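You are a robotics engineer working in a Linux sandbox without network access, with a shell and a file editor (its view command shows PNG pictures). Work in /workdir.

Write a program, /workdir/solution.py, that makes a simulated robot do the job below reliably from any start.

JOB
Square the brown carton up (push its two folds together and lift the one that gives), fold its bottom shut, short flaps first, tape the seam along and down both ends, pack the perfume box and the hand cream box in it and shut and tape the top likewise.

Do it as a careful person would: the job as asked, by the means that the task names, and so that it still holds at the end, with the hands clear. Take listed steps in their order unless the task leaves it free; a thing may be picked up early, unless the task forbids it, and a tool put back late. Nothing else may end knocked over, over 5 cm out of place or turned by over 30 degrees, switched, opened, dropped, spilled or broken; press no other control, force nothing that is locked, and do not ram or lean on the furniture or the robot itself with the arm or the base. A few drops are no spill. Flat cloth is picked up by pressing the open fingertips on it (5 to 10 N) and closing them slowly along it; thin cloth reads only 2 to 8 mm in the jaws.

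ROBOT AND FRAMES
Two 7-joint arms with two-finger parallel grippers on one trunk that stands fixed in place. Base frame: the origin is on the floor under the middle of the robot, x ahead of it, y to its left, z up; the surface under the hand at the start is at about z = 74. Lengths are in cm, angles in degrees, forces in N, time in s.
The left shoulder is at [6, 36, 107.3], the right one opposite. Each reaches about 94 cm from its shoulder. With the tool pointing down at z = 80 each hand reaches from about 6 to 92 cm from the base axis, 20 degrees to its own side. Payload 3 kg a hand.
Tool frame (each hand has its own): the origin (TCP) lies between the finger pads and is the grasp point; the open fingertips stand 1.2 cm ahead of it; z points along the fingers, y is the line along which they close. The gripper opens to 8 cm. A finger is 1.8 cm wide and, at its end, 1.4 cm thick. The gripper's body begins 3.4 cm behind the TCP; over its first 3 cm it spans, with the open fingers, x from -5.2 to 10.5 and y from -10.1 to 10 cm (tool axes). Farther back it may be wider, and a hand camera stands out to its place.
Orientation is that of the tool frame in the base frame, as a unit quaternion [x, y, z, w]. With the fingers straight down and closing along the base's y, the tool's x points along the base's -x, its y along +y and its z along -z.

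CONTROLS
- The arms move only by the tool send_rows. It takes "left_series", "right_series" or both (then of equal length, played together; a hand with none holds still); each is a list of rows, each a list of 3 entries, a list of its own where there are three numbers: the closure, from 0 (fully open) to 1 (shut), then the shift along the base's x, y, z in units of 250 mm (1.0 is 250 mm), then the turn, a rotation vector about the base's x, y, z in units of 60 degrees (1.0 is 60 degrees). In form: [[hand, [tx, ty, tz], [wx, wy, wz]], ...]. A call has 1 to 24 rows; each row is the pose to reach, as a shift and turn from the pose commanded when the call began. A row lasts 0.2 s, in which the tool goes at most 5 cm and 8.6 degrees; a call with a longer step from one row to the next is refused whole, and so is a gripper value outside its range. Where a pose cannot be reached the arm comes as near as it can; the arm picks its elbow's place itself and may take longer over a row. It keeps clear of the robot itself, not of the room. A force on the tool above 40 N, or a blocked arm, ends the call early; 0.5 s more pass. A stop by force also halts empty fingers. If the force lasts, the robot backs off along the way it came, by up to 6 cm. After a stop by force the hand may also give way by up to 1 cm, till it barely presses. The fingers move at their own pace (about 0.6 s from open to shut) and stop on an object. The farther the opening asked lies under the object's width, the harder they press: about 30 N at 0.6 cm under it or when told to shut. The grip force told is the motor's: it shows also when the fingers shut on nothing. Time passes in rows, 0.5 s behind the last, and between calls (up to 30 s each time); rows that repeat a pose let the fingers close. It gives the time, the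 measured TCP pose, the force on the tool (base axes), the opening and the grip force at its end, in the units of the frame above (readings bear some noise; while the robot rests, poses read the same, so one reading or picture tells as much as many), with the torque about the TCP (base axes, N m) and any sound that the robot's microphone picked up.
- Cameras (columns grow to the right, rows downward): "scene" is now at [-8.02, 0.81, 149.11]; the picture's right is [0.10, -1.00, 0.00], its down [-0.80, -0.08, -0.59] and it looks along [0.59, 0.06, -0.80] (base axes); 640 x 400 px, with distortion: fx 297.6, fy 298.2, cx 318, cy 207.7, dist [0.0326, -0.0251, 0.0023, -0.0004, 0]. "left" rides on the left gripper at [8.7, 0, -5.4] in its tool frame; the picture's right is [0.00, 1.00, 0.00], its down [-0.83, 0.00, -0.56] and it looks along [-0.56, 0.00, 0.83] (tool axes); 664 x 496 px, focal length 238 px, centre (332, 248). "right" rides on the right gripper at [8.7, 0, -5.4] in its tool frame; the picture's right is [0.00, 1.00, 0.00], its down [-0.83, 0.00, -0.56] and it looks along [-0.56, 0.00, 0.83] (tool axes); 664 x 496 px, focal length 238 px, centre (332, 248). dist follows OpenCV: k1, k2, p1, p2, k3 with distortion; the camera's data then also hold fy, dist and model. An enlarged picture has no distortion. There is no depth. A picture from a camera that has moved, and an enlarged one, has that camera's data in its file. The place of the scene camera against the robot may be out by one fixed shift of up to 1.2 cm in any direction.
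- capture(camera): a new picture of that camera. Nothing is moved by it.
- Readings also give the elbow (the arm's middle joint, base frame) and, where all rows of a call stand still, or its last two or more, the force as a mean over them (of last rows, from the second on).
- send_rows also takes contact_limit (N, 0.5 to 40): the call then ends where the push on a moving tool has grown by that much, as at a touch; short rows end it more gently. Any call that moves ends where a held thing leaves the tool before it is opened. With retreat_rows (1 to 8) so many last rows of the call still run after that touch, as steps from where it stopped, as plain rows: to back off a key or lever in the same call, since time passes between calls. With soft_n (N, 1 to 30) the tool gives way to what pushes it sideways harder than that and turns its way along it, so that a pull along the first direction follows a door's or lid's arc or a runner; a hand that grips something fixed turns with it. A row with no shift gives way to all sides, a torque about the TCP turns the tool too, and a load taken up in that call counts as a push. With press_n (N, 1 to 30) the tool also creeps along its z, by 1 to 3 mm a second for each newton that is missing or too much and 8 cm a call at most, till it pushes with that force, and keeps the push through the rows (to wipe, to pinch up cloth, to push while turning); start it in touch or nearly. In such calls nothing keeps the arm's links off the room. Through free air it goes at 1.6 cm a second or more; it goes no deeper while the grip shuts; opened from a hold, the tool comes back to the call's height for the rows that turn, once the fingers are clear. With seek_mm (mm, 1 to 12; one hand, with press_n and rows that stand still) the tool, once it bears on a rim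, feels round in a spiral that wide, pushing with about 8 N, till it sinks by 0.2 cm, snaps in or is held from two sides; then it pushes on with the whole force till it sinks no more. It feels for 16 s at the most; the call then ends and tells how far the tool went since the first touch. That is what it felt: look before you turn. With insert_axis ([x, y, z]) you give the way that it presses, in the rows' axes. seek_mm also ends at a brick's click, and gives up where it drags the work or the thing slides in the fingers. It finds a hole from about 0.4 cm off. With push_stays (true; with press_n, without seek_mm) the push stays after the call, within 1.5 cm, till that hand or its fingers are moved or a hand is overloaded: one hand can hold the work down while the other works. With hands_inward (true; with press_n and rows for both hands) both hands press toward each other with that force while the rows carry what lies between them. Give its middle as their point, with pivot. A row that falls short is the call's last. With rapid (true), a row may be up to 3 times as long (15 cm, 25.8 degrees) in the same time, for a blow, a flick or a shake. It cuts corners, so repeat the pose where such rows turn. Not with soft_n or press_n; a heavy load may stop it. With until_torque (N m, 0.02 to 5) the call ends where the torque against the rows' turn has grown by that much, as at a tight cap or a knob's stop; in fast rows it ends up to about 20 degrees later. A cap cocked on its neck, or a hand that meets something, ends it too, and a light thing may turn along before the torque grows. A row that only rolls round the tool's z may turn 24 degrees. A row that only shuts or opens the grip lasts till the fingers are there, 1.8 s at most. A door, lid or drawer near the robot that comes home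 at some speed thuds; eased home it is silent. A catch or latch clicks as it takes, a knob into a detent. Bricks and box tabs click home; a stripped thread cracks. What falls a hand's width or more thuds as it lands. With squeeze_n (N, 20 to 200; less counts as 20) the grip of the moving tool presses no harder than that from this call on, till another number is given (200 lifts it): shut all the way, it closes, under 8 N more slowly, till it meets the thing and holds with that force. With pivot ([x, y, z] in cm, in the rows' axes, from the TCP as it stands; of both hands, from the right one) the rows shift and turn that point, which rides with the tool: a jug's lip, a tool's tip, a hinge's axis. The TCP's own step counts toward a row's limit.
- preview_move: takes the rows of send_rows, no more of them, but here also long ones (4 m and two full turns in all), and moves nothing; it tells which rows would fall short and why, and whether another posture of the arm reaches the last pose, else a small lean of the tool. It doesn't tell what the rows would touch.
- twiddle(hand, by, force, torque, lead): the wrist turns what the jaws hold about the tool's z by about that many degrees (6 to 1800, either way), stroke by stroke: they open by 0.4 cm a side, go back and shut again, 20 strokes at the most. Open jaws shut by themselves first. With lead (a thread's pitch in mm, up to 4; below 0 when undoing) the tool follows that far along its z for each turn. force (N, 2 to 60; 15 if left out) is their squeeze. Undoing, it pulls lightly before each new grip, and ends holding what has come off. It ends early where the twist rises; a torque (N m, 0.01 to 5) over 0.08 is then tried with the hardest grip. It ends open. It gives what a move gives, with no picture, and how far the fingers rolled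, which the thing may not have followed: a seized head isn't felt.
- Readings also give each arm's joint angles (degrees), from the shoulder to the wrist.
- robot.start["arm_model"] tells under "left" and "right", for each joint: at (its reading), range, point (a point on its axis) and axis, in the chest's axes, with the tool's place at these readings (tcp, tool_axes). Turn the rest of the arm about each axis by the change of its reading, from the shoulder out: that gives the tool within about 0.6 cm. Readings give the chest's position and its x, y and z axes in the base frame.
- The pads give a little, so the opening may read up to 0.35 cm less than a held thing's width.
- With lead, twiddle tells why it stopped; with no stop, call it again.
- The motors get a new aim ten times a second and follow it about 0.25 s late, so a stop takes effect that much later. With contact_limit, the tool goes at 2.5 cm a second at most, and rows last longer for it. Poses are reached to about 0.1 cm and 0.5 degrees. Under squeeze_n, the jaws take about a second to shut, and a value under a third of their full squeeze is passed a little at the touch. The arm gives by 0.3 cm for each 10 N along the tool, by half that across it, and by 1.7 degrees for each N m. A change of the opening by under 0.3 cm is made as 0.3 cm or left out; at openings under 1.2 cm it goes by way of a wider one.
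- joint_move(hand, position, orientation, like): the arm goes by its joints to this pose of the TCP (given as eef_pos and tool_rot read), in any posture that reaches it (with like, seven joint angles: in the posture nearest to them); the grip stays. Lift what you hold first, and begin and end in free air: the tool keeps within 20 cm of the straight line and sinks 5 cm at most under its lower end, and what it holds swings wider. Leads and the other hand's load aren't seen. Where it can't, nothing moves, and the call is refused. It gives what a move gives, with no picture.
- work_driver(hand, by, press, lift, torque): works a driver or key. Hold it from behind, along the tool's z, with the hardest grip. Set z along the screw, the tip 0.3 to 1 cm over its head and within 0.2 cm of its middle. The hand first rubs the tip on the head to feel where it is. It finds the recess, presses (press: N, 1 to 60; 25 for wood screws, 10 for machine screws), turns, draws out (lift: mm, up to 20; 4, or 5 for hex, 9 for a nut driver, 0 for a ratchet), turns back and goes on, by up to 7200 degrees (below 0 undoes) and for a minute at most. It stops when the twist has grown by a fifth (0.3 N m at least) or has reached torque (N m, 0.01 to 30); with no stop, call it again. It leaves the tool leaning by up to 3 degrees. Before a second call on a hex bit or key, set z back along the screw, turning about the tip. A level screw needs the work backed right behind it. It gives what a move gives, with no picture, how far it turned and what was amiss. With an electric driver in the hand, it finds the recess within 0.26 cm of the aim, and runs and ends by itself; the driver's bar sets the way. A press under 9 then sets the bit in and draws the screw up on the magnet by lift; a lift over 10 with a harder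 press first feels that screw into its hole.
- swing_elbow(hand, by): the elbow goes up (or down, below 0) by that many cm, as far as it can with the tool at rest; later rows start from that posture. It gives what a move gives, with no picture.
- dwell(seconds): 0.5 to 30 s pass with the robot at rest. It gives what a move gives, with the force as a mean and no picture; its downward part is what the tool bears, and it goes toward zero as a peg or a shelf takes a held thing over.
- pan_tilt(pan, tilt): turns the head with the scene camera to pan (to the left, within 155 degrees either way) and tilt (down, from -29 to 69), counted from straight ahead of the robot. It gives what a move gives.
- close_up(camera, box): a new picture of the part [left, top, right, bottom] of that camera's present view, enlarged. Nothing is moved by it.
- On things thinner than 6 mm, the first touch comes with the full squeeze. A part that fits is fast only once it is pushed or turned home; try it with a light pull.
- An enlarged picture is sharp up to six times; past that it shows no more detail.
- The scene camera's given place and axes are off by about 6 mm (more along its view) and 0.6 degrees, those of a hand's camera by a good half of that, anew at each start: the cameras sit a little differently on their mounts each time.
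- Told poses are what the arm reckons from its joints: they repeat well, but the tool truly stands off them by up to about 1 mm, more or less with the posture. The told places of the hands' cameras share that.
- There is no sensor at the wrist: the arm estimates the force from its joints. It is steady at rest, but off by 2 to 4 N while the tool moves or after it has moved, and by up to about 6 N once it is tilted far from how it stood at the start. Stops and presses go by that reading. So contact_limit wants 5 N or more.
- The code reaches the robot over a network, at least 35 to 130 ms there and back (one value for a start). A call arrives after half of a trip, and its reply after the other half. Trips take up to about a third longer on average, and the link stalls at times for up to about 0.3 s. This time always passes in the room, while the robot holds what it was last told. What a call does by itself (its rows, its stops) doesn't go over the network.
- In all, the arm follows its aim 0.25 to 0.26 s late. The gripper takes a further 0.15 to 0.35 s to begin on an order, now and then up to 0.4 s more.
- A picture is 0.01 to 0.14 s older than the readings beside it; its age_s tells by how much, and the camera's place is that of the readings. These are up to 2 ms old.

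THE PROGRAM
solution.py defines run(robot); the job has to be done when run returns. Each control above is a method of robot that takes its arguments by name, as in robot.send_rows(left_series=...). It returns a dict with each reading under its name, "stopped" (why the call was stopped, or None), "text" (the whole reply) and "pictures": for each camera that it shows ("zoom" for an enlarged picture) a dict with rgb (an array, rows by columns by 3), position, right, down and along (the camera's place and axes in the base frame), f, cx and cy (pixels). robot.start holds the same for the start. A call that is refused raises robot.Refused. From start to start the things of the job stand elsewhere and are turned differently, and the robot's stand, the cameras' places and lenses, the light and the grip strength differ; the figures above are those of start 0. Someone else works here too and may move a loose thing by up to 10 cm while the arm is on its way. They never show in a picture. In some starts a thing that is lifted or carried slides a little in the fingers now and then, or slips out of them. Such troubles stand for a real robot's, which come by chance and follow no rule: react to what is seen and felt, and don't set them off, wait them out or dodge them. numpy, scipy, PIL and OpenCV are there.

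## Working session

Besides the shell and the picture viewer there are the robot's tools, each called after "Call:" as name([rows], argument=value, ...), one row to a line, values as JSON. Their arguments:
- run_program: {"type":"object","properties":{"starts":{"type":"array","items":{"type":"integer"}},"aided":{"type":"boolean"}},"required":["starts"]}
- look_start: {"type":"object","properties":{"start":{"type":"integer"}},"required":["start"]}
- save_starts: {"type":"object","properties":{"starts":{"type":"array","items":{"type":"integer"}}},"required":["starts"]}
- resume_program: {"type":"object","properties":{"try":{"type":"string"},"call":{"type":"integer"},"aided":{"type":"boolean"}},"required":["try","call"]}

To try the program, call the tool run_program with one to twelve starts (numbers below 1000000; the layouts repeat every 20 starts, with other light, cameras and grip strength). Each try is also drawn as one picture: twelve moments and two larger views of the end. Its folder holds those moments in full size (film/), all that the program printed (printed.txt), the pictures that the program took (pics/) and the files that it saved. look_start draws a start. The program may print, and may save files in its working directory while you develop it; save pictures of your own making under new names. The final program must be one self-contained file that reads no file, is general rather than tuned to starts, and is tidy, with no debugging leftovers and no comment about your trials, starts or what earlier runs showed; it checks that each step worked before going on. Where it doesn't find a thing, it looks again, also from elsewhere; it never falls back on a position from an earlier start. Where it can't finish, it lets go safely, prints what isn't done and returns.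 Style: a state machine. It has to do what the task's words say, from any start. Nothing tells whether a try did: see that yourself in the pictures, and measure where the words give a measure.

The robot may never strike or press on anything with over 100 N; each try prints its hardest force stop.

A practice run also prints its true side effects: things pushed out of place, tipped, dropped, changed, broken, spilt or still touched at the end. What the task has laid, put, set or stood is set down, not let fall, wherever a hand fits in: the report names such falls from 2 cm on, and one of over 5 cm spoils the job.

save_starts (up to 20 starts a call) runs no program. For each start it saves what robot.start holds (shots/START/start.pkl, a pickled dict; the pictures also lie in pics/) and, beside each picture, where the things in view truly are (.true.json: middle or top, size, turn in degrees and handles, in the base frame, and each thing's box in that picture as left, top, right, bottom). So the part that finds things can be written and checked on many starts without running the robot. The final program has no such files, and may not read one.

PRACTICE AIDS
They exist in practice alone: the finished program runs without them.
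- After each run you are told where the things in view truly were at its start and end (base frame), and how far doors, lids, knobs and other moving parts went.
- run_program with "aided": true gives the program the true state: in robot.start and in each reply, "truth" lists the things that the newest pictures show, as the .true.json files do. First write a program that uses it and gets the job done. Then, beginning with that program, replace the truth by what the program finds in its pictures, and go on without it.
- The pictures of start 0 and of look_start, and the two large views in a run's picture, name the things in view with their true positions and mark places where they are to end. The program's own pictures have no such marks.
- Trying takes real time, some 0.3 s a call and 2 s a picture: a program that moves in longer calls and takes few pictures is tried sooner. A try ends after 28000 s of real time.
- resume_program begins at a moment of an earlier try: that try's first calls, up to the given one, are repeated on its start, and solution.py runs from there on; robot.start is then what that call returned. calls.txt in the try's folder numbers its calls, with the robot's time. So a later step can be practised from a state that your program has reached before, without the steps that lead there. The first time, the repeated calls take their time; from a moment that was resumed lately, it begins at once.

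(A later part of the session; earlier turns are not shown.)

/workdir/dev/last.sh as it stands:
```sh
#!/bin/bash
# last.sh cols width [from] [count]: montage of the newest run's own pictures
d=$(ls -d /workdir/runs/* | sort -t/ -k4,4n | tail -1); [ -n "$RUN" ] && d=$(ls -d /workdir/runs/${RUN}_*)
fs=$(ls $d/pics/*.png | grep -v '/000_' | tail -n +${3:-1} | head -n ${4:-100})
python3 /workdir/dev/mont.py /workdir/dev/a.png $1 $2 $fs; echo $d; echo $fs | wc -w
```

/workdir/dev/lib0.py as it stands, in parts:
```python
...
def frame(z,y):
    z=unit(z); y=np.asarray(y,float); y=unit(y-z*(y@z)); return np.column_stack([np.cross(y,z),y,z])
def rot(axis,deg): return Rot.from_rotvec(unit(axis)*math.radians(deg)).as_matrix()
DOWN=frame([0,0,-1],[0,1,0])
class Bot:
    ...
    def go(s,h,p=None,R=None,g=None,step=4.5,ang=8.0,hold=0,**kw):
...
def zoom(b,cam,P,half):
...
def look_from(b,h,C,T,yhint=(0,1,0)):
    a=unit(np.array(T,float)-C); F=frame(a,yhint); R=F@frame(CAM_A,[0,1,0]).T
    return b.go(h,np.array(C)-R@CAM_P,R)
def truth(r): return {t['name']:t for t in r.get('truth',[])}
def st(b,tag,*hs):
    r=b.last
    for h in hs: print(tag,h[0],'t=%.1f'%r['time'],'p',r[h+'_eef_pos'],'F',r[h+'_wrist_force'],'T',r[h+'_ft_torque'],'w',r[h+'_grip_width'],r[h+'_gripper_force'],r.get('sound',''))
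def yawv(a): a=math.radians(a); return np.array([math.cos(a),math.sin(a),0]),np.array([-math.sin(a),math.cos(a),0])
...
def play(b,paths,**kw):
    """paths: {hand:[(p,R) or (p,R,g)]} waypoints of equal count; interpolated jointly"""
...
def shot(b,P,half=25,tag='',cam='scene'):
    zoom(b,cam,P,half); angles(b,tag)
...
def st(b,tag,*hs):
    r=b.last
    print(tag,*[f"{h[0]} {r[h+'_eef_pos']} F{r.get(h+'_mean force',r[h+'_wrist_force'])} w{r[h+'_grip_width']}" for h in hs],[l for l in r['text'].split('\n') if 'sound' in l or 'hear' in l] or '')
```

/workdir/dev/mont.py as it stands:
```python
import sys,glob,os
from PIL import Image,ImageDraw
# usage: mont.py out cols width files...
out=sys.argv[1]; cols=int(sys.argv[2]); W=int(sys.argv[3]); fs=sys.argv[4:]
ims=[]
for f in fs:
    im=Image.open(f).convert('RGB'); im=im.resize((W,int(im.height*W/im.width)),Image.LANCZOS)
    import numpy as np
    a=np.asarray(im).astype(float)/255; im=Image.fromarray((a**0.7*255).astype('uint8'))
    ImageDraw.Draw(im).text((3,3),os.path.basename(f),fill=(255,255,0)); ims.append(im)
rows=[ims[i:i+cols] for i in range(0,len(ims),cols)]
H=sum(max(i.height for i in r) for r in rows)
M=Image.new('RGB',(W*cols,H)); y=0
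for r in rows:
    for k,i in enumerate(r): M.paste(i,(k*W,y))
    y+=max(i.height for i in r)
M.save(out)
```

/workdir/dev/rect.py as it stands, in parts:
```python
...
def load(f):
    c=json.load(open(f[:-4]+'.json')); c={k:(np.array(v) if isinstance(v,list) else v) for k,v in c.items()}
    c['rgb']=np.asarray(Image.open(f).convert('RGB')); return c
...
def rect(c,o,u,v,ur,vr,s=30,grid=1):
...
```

```bash
cd /workdir; cat runs/010_start3/calls.txt | tr '\n' ';'; cat dev/lib0.py > solution.py; cat >> solution.py <<'E'
def run(robot):
    b=Bot(robot); u,v=yawv(-90); o=np.array([45.4,-6.8,74])
    C=lambda x,y,z: o+u*x+v*y+Z*z
    b.grip={'left':1,'right':1}
    cs=lambda a:(15*math.cos(math.radians(a)),15*math.sin(math.radians(a)))
    p0=b.cmd['right'][0]; a0=127
    arc=lambda a:(p0+u*(cs(a)[0]-cs(a0)[0]+5*min(1,(a-a0)/10))+Z*(cs(a)[1]-cs(a0)[1]),None)
    b.go('left',b.cmd['left'][0]+Z*12)
    play(b,{'right':[arc(a) for a in np.linspace(129,155,13)]},hold=3); st(b,155,'right'); shot(b,C(10,0,5),28,155)
    play(b,{'right':[(arc(a)[0]+u*(5-5*min(1,(a-a0)/10))+Z*(155-a)*0.04,None) for a in np.linspace(152,92,20)]},hold=3); st(b,120,'right')
    b.go('right',b.cmd['right'][0]+Z*8); shot(b,C(14,0,5),28,'free')
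    b.last=robot.dwell(seconds=20); shot(b,C(14,0,5),28,'later')
    t=b.truth['brown carton back bottom flap']; H=np.array(t['pivot']); print(t)
    R=frame(-Z,u); R=R if R[0,0]<0 else frame(-Z,-u)
    R=rot(u,0)@R
    # push the upper long flap down with the fingertip
    def f(a,r=6.3):
        a=math.radians(a); n=Z*math.cos(a)-v*math.sin(a); d=-v*math.cos(a)-Z*math.sin(a)
        tilt=min(math.degrees(a),50); Q=rot([0,1,0],-tilt)@rot(Z,180)@DOWN if False else rot([0,1,0],-tilt)@DOWN
        return (H+d*r+n*0.4-Q@np.array([0,0,1.1])+n*0.8*math.sin(a-math.radians(tilt)),Q)
    b.go('right',f(0)[0]+Z*8,f(0)[1])
    for top in (30,50):
        play(b,{'right':[f(a) for a in np.linspace(-5,top,10)]},hold=3); st(b,top,'right'); shot(b,C(14,0,5),28,top)
        play(b,{'right':[f(a) for a in np.linspace(top,-10,10)]},hold=3); shot(b,C(14,0,5),28,'rel')
E
```

```text
1 3.6 s send_rows;2 6.4 s send_rows;3 10.2 s send_rows;4 10.4 s close_up;5 14.6 s send_rows;6 14.7 s close_up;7 18.5 s send_rows;8 18.7 s close_up;9 21.1 s send_rows;10 22.5 s send_rows;11 24.3 s send_rows;12 24.4 s close_up;13 29.2 s send_rows;14 29.3 s close_up;15 33.6 s send_rows;16 33.7 s close_up;17 34.7 s send_rows;18 34.8 s close_up;19 55.4 s dwell;20 55.5 s close_up;
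```

Call:
resume_program(try="010_start3", call=14, aided=true)

```text
start 3: the program ran to its end; ended at 73 s after 18 calls; force stops 2, the hardest at 52 N; side effects: none; picture: runs/011_start3/film.png
truly, at the start (base frame, cm): brown carton middle [45.5, -8.5, 74.2], turned -90.0 degrees; perfume box middle [49.5, 28.8, 76.4], turned -154.0 degrees; brown carton inside top [41.2, -8.5, 81.8], turned -90.0 degrees; hand cream box middle [55.3, 18.2, 76.2], turned -149.0 degrees; brown carton back top flap middle [54.1, -23.5, 75.1], turned to 0.0 degrees (shut 90.0, open 0.0); wooden tray middle [52.4, 23.5, 74.6], turned -61.0 degrees; brown carton back wall middle [45.5, -23.5, 75.1], turned to 178.0 degrees (shut 90.0, open 0.0); brown carton front top flap middle [54.1, -8.5, 74.2], turned to 0.0 degrees (shut 90.0, open 0.0); brown carton left top flap middle [53.7, -5.0, 74.8], turned to 0.0 degrees (shut 90.0, open 0.0); brown carton left wall middle [45.5, -5.0, 74.8], turned to 2.0 degrees (shut 90.0, open 0.0); carton leaflet middle [85.5, -16.0, 87.3], turned -90.0 degrees; brown carton back bottom flap middle [36.8, -23.5, 75.1], turned to 0.0 degrees (shut 90.0, open 0.0); brown carton front bottom flap middle [36.8, -8.5, 74.2], turned to 0.0 degrees (shut 90.0, open 0.0); brown carton left bottom flap middle [37.2, -5.0, 74.8], turned to 0.0 degrees (shut 90.0, open 0.0); red tape gun middle [47.6, -47.0, 76.9], turned 0.0 degrees
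truly, at the end (base frame, cm): brown carton middle [49.5, -20.2, 74.2], turned -92.0 degrees; perfume box middle [49.5, 28.8, 76.4], turned -154.0 degrees; hand cream box middle [55.3, 18.2, 76.2], turned -149.0 degrees; brown carton back bottom flap middle [40.9, -22.5, 88.5], turned to 11.8 degrees (shut 90.0, open 0.0); brown carton back wall middle [49.4, -22.8, 89.3], turned to 100.0 degrees (shut 90.0, open 0.0); brown carton right bottom flap middle [40.9, -32.5, 81.7], turned to -1.5 degrees (shut 90.0, open 0.0); brown carton left bottom flap middle [41.6, -10.1, 81.8], turned to 0.0 degrees (shut 90.0, open 0.0); brown carton front bottom flap middle [40.9, -19.9, 74.2], turned to 0.9 degrees (shut 90.0, open 0.0); brown carton right wall middle [49.1, -32.7, 81.7], turned to 80.0 degrees (shut 90.0, open 0.0); brown carton left wall middle [49.8, -10.3, 81.8], turned to 80.0 degrees (shut 90.0, open 0.0); brown carton back top flap middle [58.0, -23.1, 89.3], turned to 0.0 degrees (shut 90.0, open 0.0); brown carton left top flap middle [58.0, -10.6, 81.8], turned to 0.0 degrees (shut 90.0, open 0.0); brown carton front top flap middle [58.1, -20.5, 74.2], turned to 0.2 degrees (shut 90.0, open 0.0); red tape gun middle [47.6, -47.0, 76.9], turned 0.0 degrees; wooden tray middle [52.4, 23.5, 74.6], turned -61.0 degrees
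truly, parts that move: brown carton back top flap turns from 90 (shut) to 0 (open) degrees: 0 at the start, 0 to 0 on the way, 0 at the end; brown carton back wall turns from 90 (shut) to 0 (open) degrees: 178 at the start, 45 to 178 on the way, 100 at the end; brown carton front top flap turns from 90 (shut) to 0 (open) degrees: 0 at the start, 0 to 0.2 on the way, 0.2 at the end; brown carton left top flap turns from 90 (shut) to 0 (open) degrees: 0 at the start, 0 to 0 on the way, 0 at the end; brown carton left wall turns from 90 (shut) to 0 (open) degrees: 2 at the start, 2 to 135 on the way, 80 at the end; brown carton back bottom flap turns from 90 (shut) to 0 (open) degrees: 0 at the start, 0 to 29.1 on the way, 11.8 at the end; brown carton front bottom flap turns from 90 (shut) to 0 (open) degrees: 0 at the start, 0 to 5.4 on the way, 0.9 at the end; brown carton left bottom flap turns from 90 (shut) to 0 (open) degrees: 0 at the start, 0 to 0 on the way, 0 at the end
STOP stopped in row 9 (right hand): the force on the tool passed its limit at 52 N (the readings are from after the stop); the commanded pose is now the measured one
155 r [45.74, -23.56, 86.35] F[0.9, 1.6, 2.7] w0.99 
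ANG 155 Kw=45 lw=135 rw=135 | [45.6, -22.1, 74.2] -90.0 0
STOP stopped in row 2 (right hand): the force on the tool passed its limit at 49 N (the readings are from after the stop); the commanded pose is now the measured one
120 r [46.01, -23.16, 86.32] F[-1.6, 1.8, 6.8] w0.0 
ANG free Kw=92 lw=88 rw=88 | [45.7, -21.0, 74.2] -90.0 0
ANG later Kw=94 lw=86 rw=86 | [45.7, -21.0, 74.2] -90.0 0
{'name': 'brown carton back bottom flap', 'centre': [37.1, -22.0, 89.5], 'handles': [[34.1, -25.5, 89.5]], 'moves': 'turns', 'axis': [0.0, -1.0, 0.0], 'pivot': [40.9, -22.0, 89.5], 'now': 0.0, 'shut_open': [90.0, 0.0]}
30 r [34.67, -22.14, 87.68] F[-0.31, -1.15, 5.15] w0.0 
ANG 30 Kbf=22 Kw=96 fbf=5 lw=84 rw=84 | [47.3, -20.6, 74.7] -90.0 6
ANG rel Kbf=9 Kw=96 fbf=1 lw=84 rw=84 | [47.3, -20.6, 74.2] -90.0 0
50 r [35.64, -22.26, 85.83] F[-4.3, -0.84, 4.01] w0.0 
ANG 50 Kbf=29 Kw=100 fbf=4 lw=80 rbf=-2 rw=80 | [49.2, -20.1, 74.5] -92.0 4
ANG rel Kbf=12 Kw=100 lw=80 rbf=-2 rw=80 | [49.5, -20.2, 74.2] -92.0 0
```

```bash
cd /workdir
cat > dev/kin.py <<'E'
import numpy as np, math
from scipy.spatial.transform import Rotation as Rot
def rodr(a,t):
    K=np.array([[0,-a[2],a[1]],[a[2],0,-a[0]],[-a[1],a[0],0]]); return np.eye(3)+math.sin(t)*K+(1-math.cos(t))*K@K
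class Arm:
    def __init__(s,start,h):
        m=start['arm_model'][h]; c=np.array(start['chest position'])
        s.q0=np.array(m['at']); s.lim=np.array(m['range']); s.P=np.array(m['point'])+c
        s.A=np.array(m['axis']); s.A/=np.linalg.norm(s.A,axis=1)[:,None]
        s.tcp=np.array(m['tcp'])+c; U,_,V=np.linalg.svd(np.array(m['tool_axes']).T); s.R=U@V
    def fk(s,q):
        R=np.eye(3); t=np.zeros(3); P=[];A=[]
        for i in range(7):
            P.append(R@s.P[i]+t); A.append(R@s.A[i]); Q=rodr(s.A[i],math.radians(q[i]-s.q0[i]))
            t=t+R@(s.P[i]-Q@s.P[i]); R=R@Q
        return R@s.tcp+t,R@s.R,np.array(P),np.array(A)
    def ik(s,p,R,q,rest=None,it=40,pull=0.15):
        q=np.array(q,float); mid=s.lim.mean(1); half=(s.lim[:,1]-s.lim[:,0])/2
        for k in range(it):
            x,X,P,A=s.fk(q); e=np.r_[(p-x)/20,Rot.from_matrix(R@X.T).as_rotvec()]
            J=np.vstack([np.cross(A,x-P).T/20,A.T]); Ji=J.T@np.linalg.inv(J@J.T+1e-3*np.eye(6))
            n=(q-mid)/half; g=-n**7*0.6
            if rest is not None: g=g+pull*np.radians(rest-q)*np.array([1,.3,1,0,.3,0,0])
            d=Ji@e+((np.eye(7)-Ji@J)@g if k<it-6 else 0); d*=min(1,0.3/max(1e-9,abs(d).max()))
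            q=np.clip(q+np.degrees(d),s.lim[:,0],s.lim[:,1])
        x,X,P,A=s.fk(q)
        return q,np.linalg.norm(p-x)+20*Rot.from_matrix(R@X.T).magnitude(),(np.minimum(q-s.lim[:,0],s.lim[:,1]-q)).min()
E
cd dev; python3 -c "
import pickle;from kin import *
d=pickle.load(open('../shots/3/start.pkl','rb'));a=Arm(d,'right')
p,R,P,A=a.fk([-8.6, 16.8, -6.5, 158.5, 20.2, 5.1, -35.0]);print(p,R.round(2),P.round(1))
p,R,P,A=a.fk([38.0, -15.6, -34.4, 141.5, 56.1, 61.4, -118.6]);print(p,Rot.from_matrix(R).as_quat())
from rect import *
c=load('../runs/004_start3/pics/005_zoom.png')
B=rect(c,[47.6,-47.0,79.35],[1,0,0],[0,1,0],(8,18),(-8,1),80)
c=load('../runs/004_start3/pics/003_zoom.png')
C=rect(c,[47.6,-47.0,79.35],[1,0,0],[0,1,0],(-16,14),(-8,8),45)
Image.fromarray(np.hstack([B,C[:720]])).save('a.png')
"
```

```text
[ 40.59368408 -48.68572752  76.95364661] [[-1. -0. -0.]
 [-0.  1. -0.]
 [ 0. -0. -1.]] [[  6.  -36.  107.3]
 [  6.  -36.  107.3]
 [ 15.  -37.4 137.6]
 [ 22.6 -39.5 135.2]
 [ 33.4 -43.6  97.6]
 [ 33.4 -43.6  97.6]
 [ 40.6 -48.7  87. ]]
[ 49.9895462  -20.71812427 107.19403818] [-0.62439827  0.62566917  0.32969134  0.331615  ]
```

View /workdir/dev/a.png

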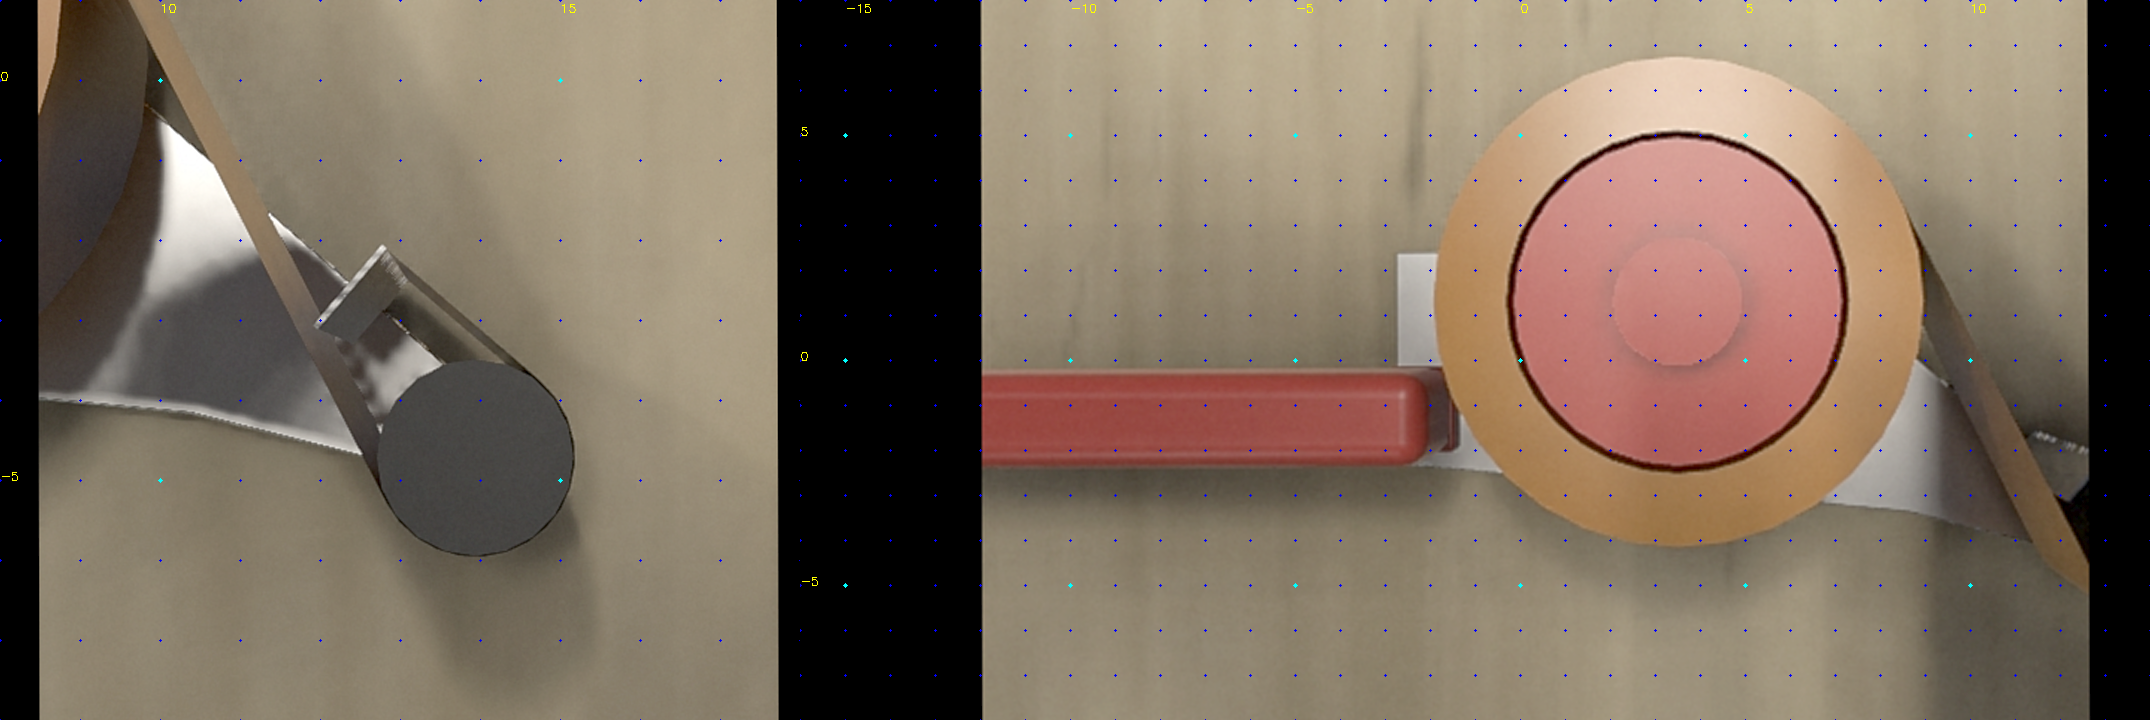

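```bash
cd /workdir; cat dev/lib0.py > solution.py; cat >> solution.py <<'E'
def run(robot):
    b=Bot(robot); T=truth(robot.start); g=T['red tape gun']; c=np.array(g['centre']); u,v=yawv(g['yaw'])
    G=lambda x,y,z: c+u*x+v*y+Z*z
    R=frame(-Z,v)
    play(b,{'right':[(G(-6,-1.6,12),R),(G(-6,-1.6,0),R)]}); b.go('right',g=1,hold=5)
    b.go('right',G(-6,-1.6,10),step=2); b.go('right',[55,-35,108],rot(Z,90)@DOWN)
    ROL=np.array([-20.15,-3.45,0]); X=np.array([1.,0,0]); Y=np.array([0,1.,0])
    W=frame(X,-Y)
    b.go('right',[60,-35,108],rot(X,90)@W); b.go('right',[66,-35,105],W)
    def P(y,z,n): Q=rot(X,-n)@W; return (np.array([66,y,75.2+z])-Q@ROL,Q)
    n=20
    print(P(0,0,n)[0])
    look_from(b,'left',np.array([62,2,88.]),[66,-32,76],(1,0,0))
    b.go('right',*P(-40,2,n),hold=3); st(b,'free','right'); zoom(b,'left',[66,-40,77],6)
    b.go('right',*P(-40,-2,n),contact_limit=6); st(b,'touch','right'); z0=(b.cmd['right'][0]+b.cmd['right'][1]@ROL)[2]-75.2; print('z0',z0)
    b.go('right',*P(-40,z0-0.15,n),hold=3); st(b,'press','right'); zoom(b,'left',[66,-40,77],6)
    for y in(-38,-34,-28):
        b.go('right',*P(y,z0-0.15,n),step=0.5,hold=2); st(b,y,'right'); print(b.last['right_ft_torque']); zoom(b,'left',[66,y-3,76],8)
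    for n in (40,50,60,70):
        b.go('right',*P(y,z0-0.15+max(0,2.9*math.cos(math.radians(114.4-n))-1.2),n),ang=3,hold=2); st(b,n,'right'); zoom(b,'left',[66,y-3,76],8)
    b.go('right',*P(y+2,5,n),step=.5,hold=2); st(b,'up','right'); zoom(b,'left',[66,y-3,76],10); print(list(b.truth))
    b.go('right',b.cmd['right'][0]+np.array([-5,-15,15]),W); zoom(b,'scene',[66,-33,74],14)
E
```

```text
(no output)
```

Call:
run_program(starts=[3], aided=true)

```text
start 3: the program crashed; ended at 43 s after 28 calls; force stops 0; side effects: parcel gun is still touched; picture: runs/012_start3/film.png
truly, at the start (base frame, cm): brown carton middle [45.5, -8.5, 74.2], turned -90.0 degrees; perfume box middle [49.5, 28.8, 76.4], turned -154.0 degrees; brown carton inside top [41.2, -8.5, 81.8], turned -90.0 degrees; hand cream box middle [55.3, 18.2, 76.2], turned -149.0 degrees; brown carton back top flap middle [54.1, -23.5, 75.1], turned to 0.0 degrees (shut 90.0, open 0.0); wooden tray middle [52.4, 23.5, 74.6], turned -61.0 degrees; brown carton back wall middle [45.5, -23.5, 75.1], turned to 178.0 degrees (shut 90.0, open 0.0); brown carton front top flap middle [54.1, -8.5, 74.2], turned to 0.0 degrees (shut 90.0, open 0.0); brown carton left top flap middle [53.7, -5.0, 74.8], turned to 0.0 degrees (shut 90.0, open 0.0); brown carton left wall middle [45.5, -5.0, 74.8], turned to 2.0 degrees (shut 90.0, open 0.0); carton leaflet middle [85.5, -16.0, 87.3], turned -90.0 degrees; brown carton back bottom flap middle [36.8, -23.5, 75.1], turned to 0.0 degrees (shut 90.0, open 0.0); brown carton front bottom flap middle [36.8, -8.5, 74.2], turned to 0.0 degrees (shut 90.0, open 0.0); brown carton left bottom flap middle [37.2, -5.0, 74.8], turned to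 0.0 degrees (shut 90.0, open 0.0); red tape gun middle [47.6, -47.0, 76.9], turned 0.0 degrees
truly, at the end (base frame, cm): brown carton middle [45.5, -8.5, 74.2], turned -90.0 degrees; perfume box middle [49.5, 28.8, 76.4], turned -154.0 degrees; brown carton inside top [41.2, -8.5, 81.8], turned -90.0 degrees; hand cream box middle [55.3, 18.2, 76.2], turned -149.0 degrees; red tape gun middle [66.0, -16.5, 118.9], turned -91.0 degrees; brown carton left top flap middle [53.7, -5.0, 74.8], turned to 0.0 degrees (shut 90.0, open 0.0); brown carton front top flap middle [54.1, -8.5, 74.2], turned to 0.0 degrees (shut 90.0, open 0.0); brown carton back top flap middle [54.1, -23.5, 75.1], turned to 0.0 degrees (shut 90.0, open 0.0); brown carton left wall middle [45.5, -5.0, 74.8], turned to 2.0 degrees (shut 90.0, open 0.0); carton leaflet middle [85.5, -16.0, 87.3], turned -90.0 degrees; brown carton back wall middle [45.5, -23.5, 75.1], turned to 178.0 degrees (shut 90.0, open 0.0); brown carton left bottom flap middle [37.2, -5.0, 74.8], turned to 0.0 degrees (shut 90.0, open 0.0); brown carton front bottom flap middle [36.8, -8.5, 74.2], turned to 0.0 degrees (shut 90.0, open 0.0); brown carton back bottom flap middle [36.8, -23.5, 75.1], turned to 0.0 degrees (shut 90.0, open 0.0); wooden tray middle [52.4, 23.5, 74.6], turned -61.0 degrees
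truly, parts that move: brown carton back top flap turns from 90 (shut) to 0 (open) degrees: 0 at the start, 0 to 0 on the way, 0 at the end; brown carton back wall turns from 90 (shut) to 0 (open) degrees: 178 at the start, 178 to 178 on the way, 178 at the end; brown carton front top flap turns from 90 (shut) to 0 (open) degrees: 0 at the start, 0 to 0 on the way, 0 at the end; brown carton left top flap turns from 90 (shut) to 0 (open) degrees: 0 at the start, 0 to 0 on the way, 0 at the end; brown carton left wall turns from 90 (shut) to 0 (open) degrees: 2 at the start, 2 to 2 on the way, 2 at the end; brown carton back bottom flap turns from 90 (shut) to 0 (open) degrees: 0 at the start, 0 to 0 on the way, 0 at the end; brown carton front bottom flap turns from 90 (shut) to 0 (open) degrees: 0 at the start, 0 to 0 on the way, 0 at the end; brown carton left bottom flap turns from 90 (shut) to 0 (open) degrees: 0 at the start, 0 to 0 on the way, 0 at the end
SHORT right 0.5 8.5 [78.8, -75.3, -83.2, 150.5, -163.8, 48.4, 5.1]
SHORT right 6.9 87.7 [78.8, -70.8, -82.5, 149.8, -163.7, 47.2, 6.7]
[66.          3.64976635 95.3147758 ]
SHORT right 12.1 105.4 [79.2, -70.6, -82.6, 149.9, -163.4, 47.8, 4.6]
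free r [59.84, -34.74, 107.65] F[-2.1, -1.0, -6.0] w2.2 
SHORT right 15.4 104.3 [79.4, -70.1, -82.9, 150.0, -164.0, 48.2, 4.5]
touch r [59.86, -34.67, 107.37] F[-1.7, 0.4, -5.9] w2.2 
z0 33.47387068796688
press r [66.08, -36.35, 128.68] F[-2.52, -0.25, -7.12] w2.2 
-38 r [66.07, -34.42, 128.67] F[-2.85, -0.97, -6.5] w2.2 
[0.17, -0.35, 0.3]
-34 r [66.07, -30.38, 128.65] F[-2.99, -1.98, -6.98] w2.2 
[0.03, -0.02, 0.37]
-28 r [66.04, -24.39, 128.66] F[-1.89, -0.49, -6.63] w2.2 
[0.11, -0.13, 0.16]
40 r [66.04, -17.76, 126.16] F[-3.11, -1.06, -6.23] w2.2 
50 r [66.03, -14.83, 124.21] F[-1.57, -1.25, -6.5] w2.2 
60 r [66.02, -12.34, 122.11] F[-1.87, -0.47, -6.41] w2.2 
70 r [66.01, -10.3, 119.54] F[-2.81, -0.8, -7.45] w2.2 
SHORT right 11.6 0.5 [58.4, -2.3, -30.5, 123.4, -134.5, 41.7, -108.8]
Traceback (most recent call last):
  File "solution.py", line 136, in run
    b.go('right',*P(y+2,5,n),step=.5,hold=2); st(b,'up','right'); zoom(b,'left',[66,y-3,76],10); print(list(b.truth))
    ~~~~^^^^^^^^^^^^^^^^^^^^^^^^^^^^^^^^^^^^
  File "solution.py", line 97, in _go
    def _go(s,h,p=None,R=None,g=None,**kw): return play(s,{h:[(p,R) if g is None else (p,R,g)]},**kw)
                                                   ~~~~^^^^^^^^^^^^^^^^^^^^^^^^^^^^^^^^^^^^^^^^^^^^^^
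  File "solution.py", line 87, in play
    b.last=b.r.send_rows(**args,**kw)
           ~~~~~~~~~~~~~^^^^^^^^^^^^^
Refused: row 1 steps farther than a row can; nothing moved
```

```bash
cd /workdir; cat dev/lib0.py > solution.py; cat >> solution.py <<'E'
def run(robot):
    b=Bot(robot); T=truth(robot.start); g=T['red tape gun']; c=np.array(g['centre']); u,v=yawv(g['yaw'])
    G=lambda x,y,z: c+u*x+v*y+Z*z
    R=frame(-Z,v)
    play(b,{'right':[(G(-6,-1.6,12),R),(G(-6,-1.6,0),R)]}); b.go('right',g=1,hold=5)
    ROL=np.array([-20.15,-3.45,0]); X=np.array([1.,0,0]); Y=np.array([0,1.,0])
    b.go('right',G(-6,-1.6,10),step=2); b.go('right',[45,-42,102],rot(X,90)@DOWN)
    W=frame(Y,X)
    def P(x,z,n): Q=rot(Y,-n)@W; return (np.array([x,-42,75.2+z])-Q@ROL,Q)
    n=20
    look_from(b,'left',np.array([66,-10,88.]),[62,-42,76],(-1,0,0))
    b.go('right',*P(68,6,n)); b.go('right',*P(68,1.5,n),hold=3); st(b,'free','right'); zoom(b,'left',[68,-42,77],6)
    b.go('right',*P(68,-2,n),contact_limit=6); st(b,'touch','right'); z0=(b.cmd['right'][0]+b.cmd['right'][1]@ROL)[2]-75.2; print('z0',z0)
    b.go('right',*P(68,z0-0.15,n),hold=3); st(b,'press','right'); zoom(b,'left',[68,-42,77],6)
    for y in(66,62,56):
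        b.go('right',*P(y,z0-0.15,n),step=0.5,hold=2); st(b,y,'right'); print(b.last['right_ft_torque']); zoom(b,'left',[y+3,-42,76],8)
    for n in (0,-20,-35,-45,-55):
        play(b,{'right':[P(y,z0-0.15+max(0,2.9*math.cos(math.radians(114.4-n))-1.2),n)]},ang=3,step=1,hold=2) if False else None
    n0=20
    for n in (40,50,60,70):
        play(b,{'right':[P(y,z0-0.15+max(0,2.9*math.cos(math.radians(114.4-m))-1.2),m) for m in np.linspace(n0,n,6)[1:]]},hold=2); n0=n; st(b,n,'right'); zoom(b,'left',[y+3,-42,76],8)
    b.go('right',*P(y-2,5,n),step=.5,hold=2); st(b,'up','right'); zoom(b,'left',[y+3,-42,76],10); print([k for k in b.truth if 'brown' not in k])
    b.go('right',b.cmd['right'][0]+np.array([0,-10,15]),W); zoom(b,'scene',[62,-42,74],14)
E
sed -i 's/rot(Y,-n)@W/rot(Y,n)@W/' solution.py; python3 - <<'E'
exec(open('/workdir/dev/lib0.py').read())
X=np.array([1.,0,0]); Y=np.array([0,1.,0]);W=frame(Y,X)
for s in(1,-1): Q=rot(Y,s*20)@W; print(s,-Q@np.array([-20.15,-3.45,0]))
E
```

```text
1 [10.13364543  0.         17.75483681]
-1 [-3.64976635  0.         20.1147758 ]
```

```bash
cd /workdir/dev; python3 -c "
from rect import *
import pickle
ims=[]
for s in range(20):
    c=pickle.load(open(f'../shots/{s}/start.pkl','rb'))['pictures']['scene']
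    im=rect(c,[0,0,74],[0,-1,0],[1,0,0],(-60,90),(20,125),3.2,grid=0)
    for x in range(30,121,10): cv2.line(im,(0,int((125-x)*3.2)),(8,int((125-x)*3.2)),(255,255,0)); cv2.putText(im,str(x),(10,int((125-x)*3.2)+4),0,0.35,(255,255,0))
    for y in range(-40,81,20): cv2.putText(im,str(-y),(int((y+60)*3.2)-6,330),0,0.35,(255,255,0))
    cv2.putText(im,str(s),(440,20),0,0.7,(0,255,255)); ims.append(im)
Image.fromarray(np.vstack([np.hstack(ims[i:i+4]) for i in range(0,20,4)])).save('a.png')
"
```

```text
(no output)
```

View /workdir/dev/a.png

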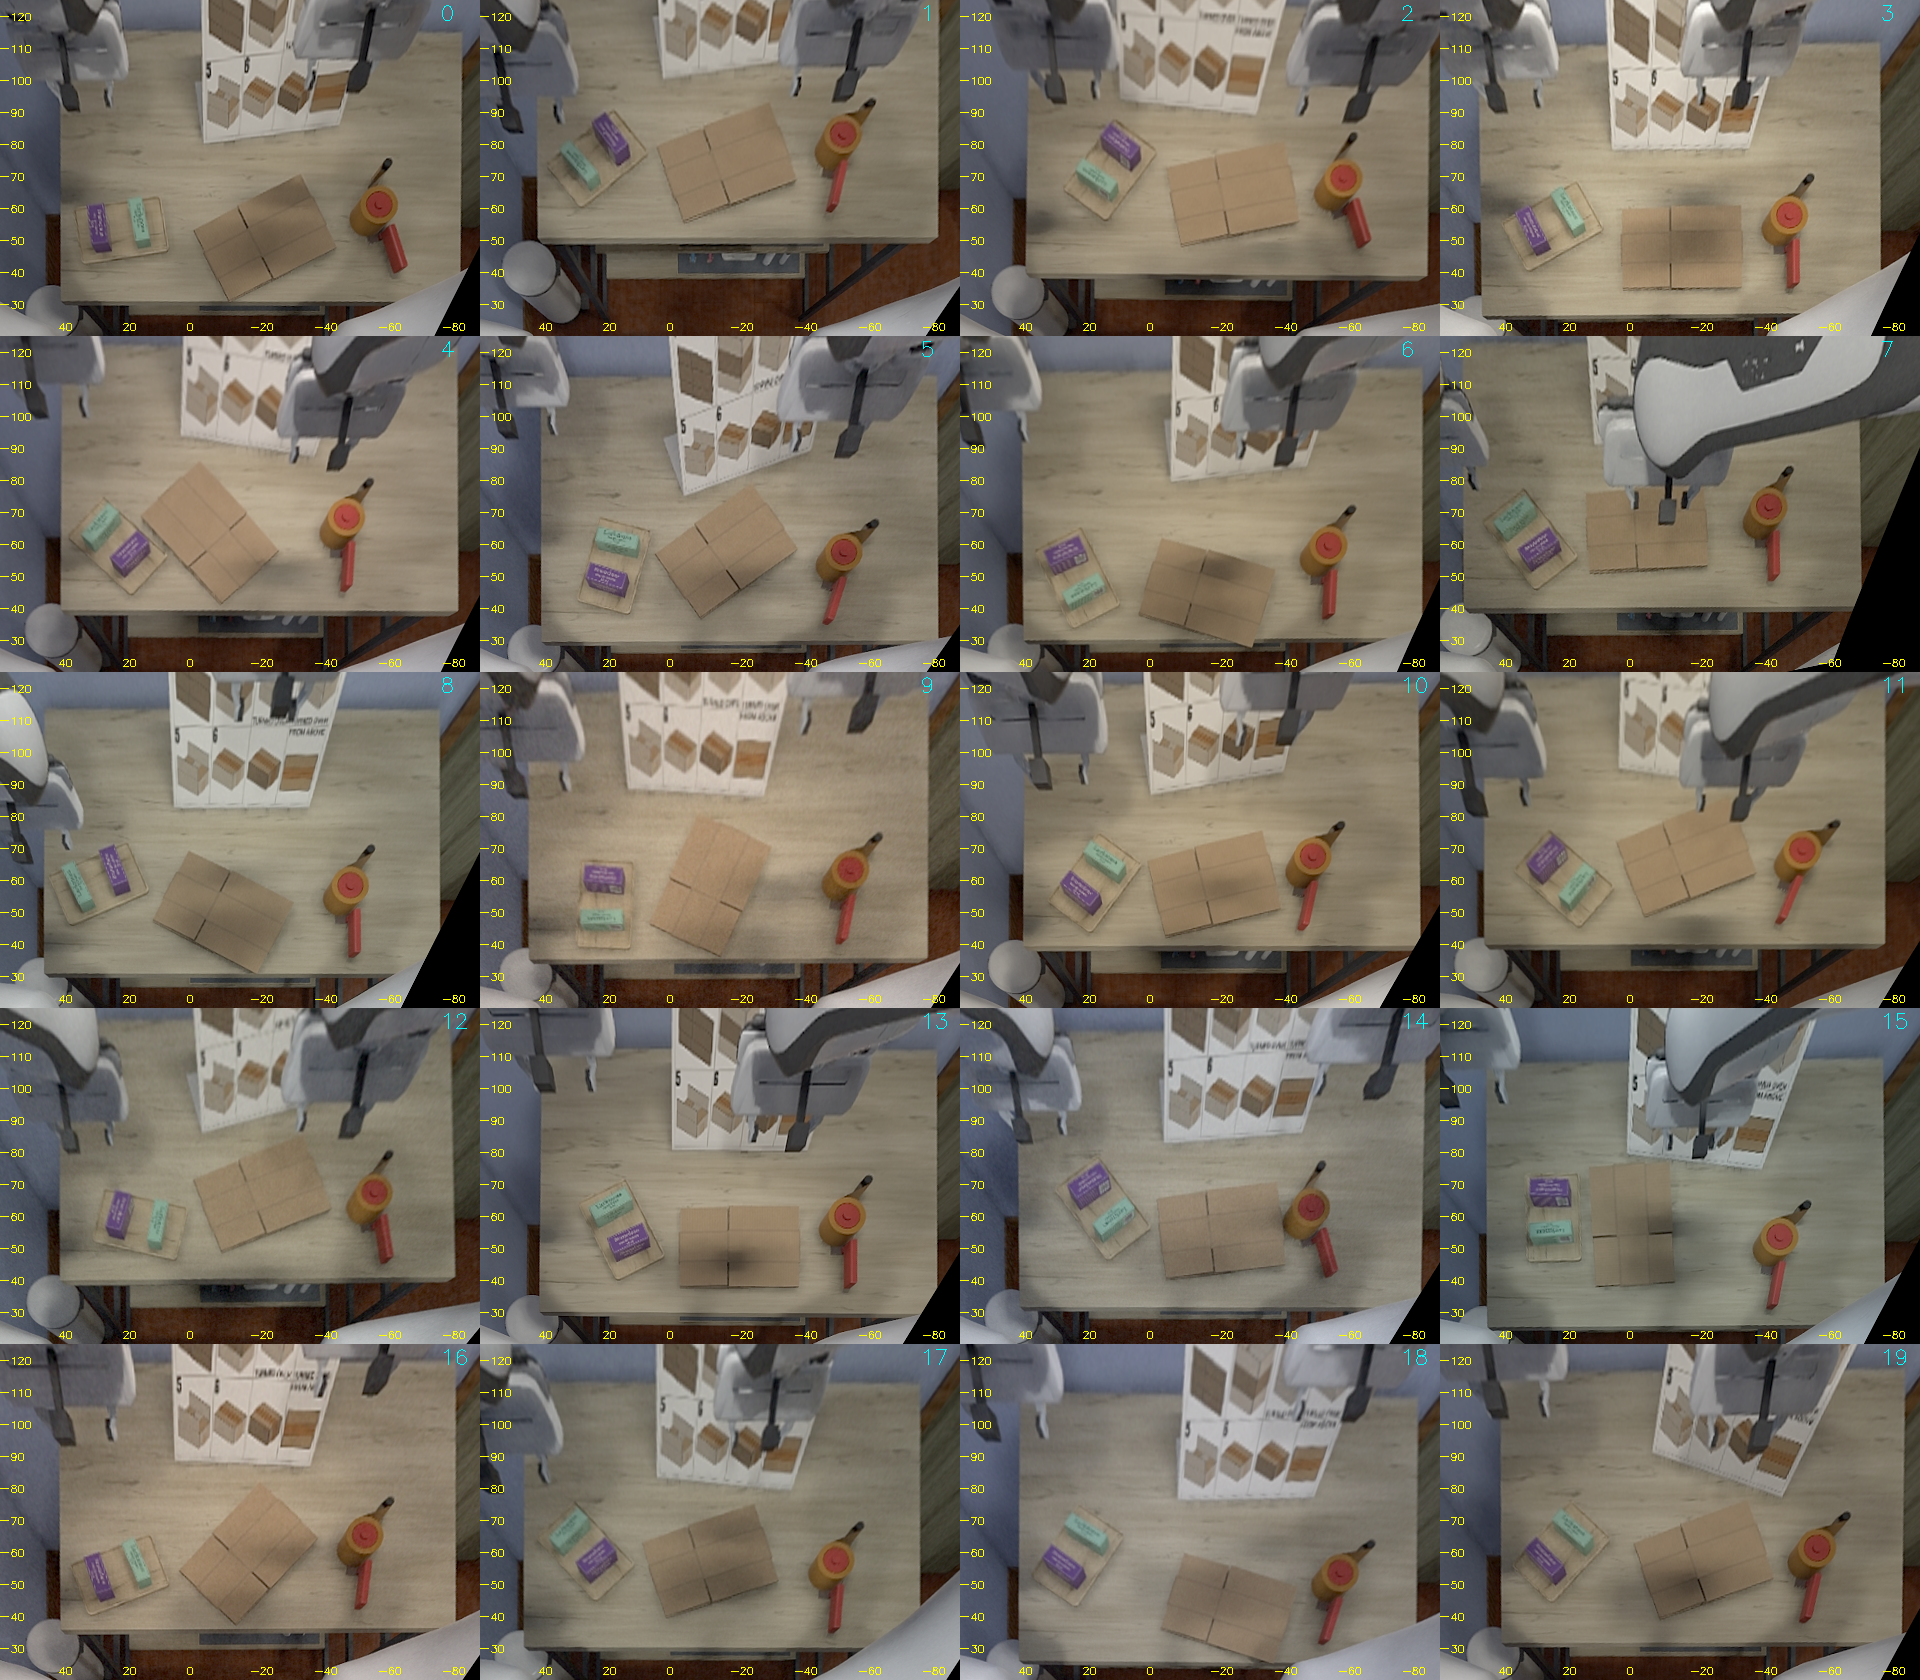

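```bash
cd /workdir
cat dev/lib0.py > solution.py; cat >> solution.py <<'E'
def run(robot):
    b=Bot(robot); T=truth(robot.start); g=T['red tape gun']; c=np.array(g['centre']); u,v=yawv(g['yaw'])
    G=lambda x,y,z: c+u*x+v*y+Z*z
    R=frame(-Z,v)
    play(b,{'right':[(G(-6,-1.6,12),R),(G(-6,-1.6,0),R)]}); b.go('right',g=1,hold=5)
    ROL=np.array([-20.15,-3.45,0]); X=np.array([1.,0,0]); Y=np.array([0,1.,0])
    b.go('right',G(-6,-1.6,10),step=2); b.go('right',[55,-45,102],rot(X,90)@DOWN)
    W=frame(Y,X); y0=-45
    def P(x,z,n): Q=rot(Y,n)@W; return (np.array([x,y0,75.2+z])-Q@ROL,Q)
    n=0
    look_from(b,'left',np.array([56,-18,86.]),[58,y0,76],(-1,0,0))
    b.go('right',*P(64,6,n)); b.go('right',*P(64,1.5,n),hold=3); st(b,'free','right'); zoom(b,'left',[64,y0,77],6)
    b.go('right',*P(64,-2,n),contact_limit=6); st(b,'touch','right'); z0=(b.cmd['right'][0]+b.cmd['right'][1]@ROL)[2]-75.2; print('z0',z0)
    b.go('right',*P(64,z0-0.15,n),hold=3); st(b,'press','right'); zoom(b,'left',[64,y0,77],6)
    for y in(62,58):
        b.go('right',*P(y,z0-0.15,n),step=0.5,hold=2); st(b,y,'right'); print(b.last['right_ft_torque']); zoom(b,'left',[y+3,y0,76],8)
    play(b,{'right':[P(58-6*k,z0-0.15,-60*k) for k in np.linspace(0,1,20)[1:]]},hold=2); st(b,'lean','right'); zoom(b,'left',[56,y0,76],10)
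    b.go('right',*P(48.5,z0-0.15,-60),step=0.5,hold=2); st(b,'out','right'); zoom(b,'left',[52,y0,75],8)
    b.go('right',*P(48.5,-4.5,-60),step=0.5,hold=2); st(b,'down','right'); zoom(b,'left',[50,y0,73],7)
    n0=-60
    for n in (-45,-35,-25,-15):
        play(b,{'right':[P(48.5-(n+60)*0.02,-4.5,m) for m in np.linspace(n0,n,6)[1:]]},hold=2); n0=n; st(b,n,'right'); zoom(b,'left',[50,y0,73],7)
    b.go('right',*P(44,-5,n),step=.5,hold=2); st(b,'away','right'); zoom(b,'left',[50,y0,73],10); print([k for k in b.truth if 'brown' not in k])
E
```

```text
(no output)
```

Call:
run_program(starts=[1], aided=true)

```text
start 1: the program ran to its end; ended at 46 s after 31 calls; force stops 0; side effects: parcel gun is still touched; picture: runs/013_start1/film.png
truly, at the start (base frame, cm): brown carton middle [70.1, -10.1, 74.2], turned -70.0 degrees; perfume box middle [77.6, 17.5, 76.4], turned 36.0 degrees; brown carton inside top [66.1, -11.5, 81.8], turned -70.0 degrees; hand cream box middle [70.1, 26.9, 76.2], turned 41.0 degrees; brown carton back bottom flap middle [67.0, -27.1, 75.1], turned to 0.0 degrees (shut 90.0, open 0.0); brown carton back wall middle [75.1, -24.2, 75.1], turned to 178.0 degrees (shut 90.0, open 0.0); brown carton front bottom flap middle [62.0, -13.0, 74.2], turned to 0.0 degrees (shut 90.0, open 0.0); brown carton left bottom flap middle [61.1, -9.6, 74.8], turned to 0.0 degrees (shut 90.0, open 0.0); brown carton left wall middle [68.9, -6.8, 74.8], turned to 2.0 degrees (shut 90.0, open 0.0); wooden tray middle [73.9, 22.2, 74.6], turned 129.0 degrees; red tape gun middle [72.1, -49.7, 76.9], turned -13.0 degrees; brown carton back top flap middle [83.2, -21.3, 75.1], turned to 0.0 degrees (shut 90.0, open 0.0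); brown carton front top flap middle [78.2, -7.2, 74.2], turned to 0.0 degrees (shut 90.0, open 0.0); brown carton left top flap middle [76.7, -4.0, 74.8], turned to 0.0 degrees (shut 90.0, open 0.0)
truly, at the end (base frame, cm): brown carton middle [70.5, -10.8, 74.2], turned -70.0 degrees; perfume box middle [77.6, 17.5, 76.4], turned 36.0 degrees; brown carton inside top [66.5, -12.3, 81.9], turned -70.0 degrees; hand cream box middle [70.1, 26.9, 76.2], turned 41.0 degrees; red tape gun middle [45.3, -45.1, 85.2], turned -2.0 degrees; brown carton front bottom flap middle [62.4, -13.8, 74.2], turned to -0.0 degrees (shut 90.0, open 0.0); brown carton left bottom flap middle [61.5, -10.4, 74.8], turned to 0.4 degrees (shut 90.0, open 0.0); brown carton back bottom flap middle [67.6, -27.9, 75.1], turned to 0.0 degrees (shut 90.0, open 0.0); brown carton right bottom flap middle [69.2, -31.0, 74.4], turned to -0.0 degrees (shut 90.0, open 0.0); brown carton left wall middle [69.3, -7.5, 74.8], turned to 2.0 degrees (shut 90.0, open 0.0); brown carton back wall middle [75.7, -24.9, 75.1], turned to 178.0 degrees (shut 90.0, open 0.0); brown carton front top flap middle [78.6, -7.8, 74.2], turned to 0.1 degrees (shut 90.0, open 0.0); brown carton left top flap middle [77.0, -4.6, 74.8], turned to -0.0 degrees (shut 90.0, open 0.0); brown carton back top flap middle [83.8, -21.9, 75.1], turned to 0.0 degrees (shut 90.0, open 0.0)
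truly, parts that move: brown carton back bottom flap turns from 90 (shut) to 0 (open) degrees: 0 at the start, 0 to 0 on the way, 0 at the end; brown carton back wall turns from 90 (shut) to 0 (open) degrees: 178 at the start, 178 to 178 on the way, 178 at the end; brown carton front bottom flap turns from 90 (shut) to 0 (open) degrees: 0 at the start, 0 to 0 on the way, -0 at the end; brown carton left bottom flap turns from 90 (shut) to 0 (open) degrees: 0 at the start, 0 to 0.4 on the way, 0.4 at the end; brown carton left wall turns from 90 (shut) to 0 (open) degrees: 2 at the start, 2 to 2 on the way, 2 at the end; brown carton back top flap turns from 90 (shut) to 0 (open) degrees: 0 at the start, 0 to 0 on the way, 0 at the end; brown carton front top flap turns from 90 (shut) to 0 (open) degrees: 0 at the start, 0 to 0.1 on the way, 0.1 at the end; brown carton left top flap turns from 90 (shut) to 0 (open) degrees: 0 at the start, 0 to 0 on the way, -0 at the end
STOP stopped in row 17 (left hand): the arm was blocked (hand on something outside); the commanded pose is now the measured one
free r [67.4, -45.04, 96.79] F[-1.92, -1.1, -3.09] w2.2 
touch r [67.45, -44.98, 95.39] F[-2.6, -1.0, -2.3] w2.2 
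z0 0.03664721284552286
press r [67.47, -44.99, 95.38] F[-1.82, -0.74, 3.3] w2.2 
62 r [65.45, -45.04, 95.35] F[-1.74, 0.45, 5.64] w2.2 
[0.01, 0.16, -0.1]
58 r [61.44, -45.03, 95.35] F[-1.46, -2.31, 4.92] w2.2 
[0.06, 0.04, -0.19]
lean r [36.28, -45.02, 88.13] F[-2.42, 0.51, -0.03] w2.2 
out r [32.79, -45.04, 88.11] F[-2.29, -1.52, -1.99] w2.2 
down r [32.76, -45.05, 83.73] F[-0.74, 0.09, -1.11] w2.2 
-45 r [36.35, -45.0, 87.37] F[-1.14, 0.47, -2.01] w2.2 
-35 r [39.27, -45.01, 89.17] F[-2.13, -1.06, -3.45] w2.2 
-25 r [42.42, -45.0, 90.41] F[-2.06, -1.83, -1.47] w2.2 
-15 r [45.69, -45.05, 91.04] F[-1.65, -1.9, -2.15] w2.2 
away r [42.12, -45.02, 90.51] F[-0.92, -0.05, -1.5] w2.2 
['perfume box', 'hand cream box', 'red tape gun']
```

```bash
cd /workdir; dev/last.sh 4 480
```

```text
/workdir/runs/013_start1
12
```

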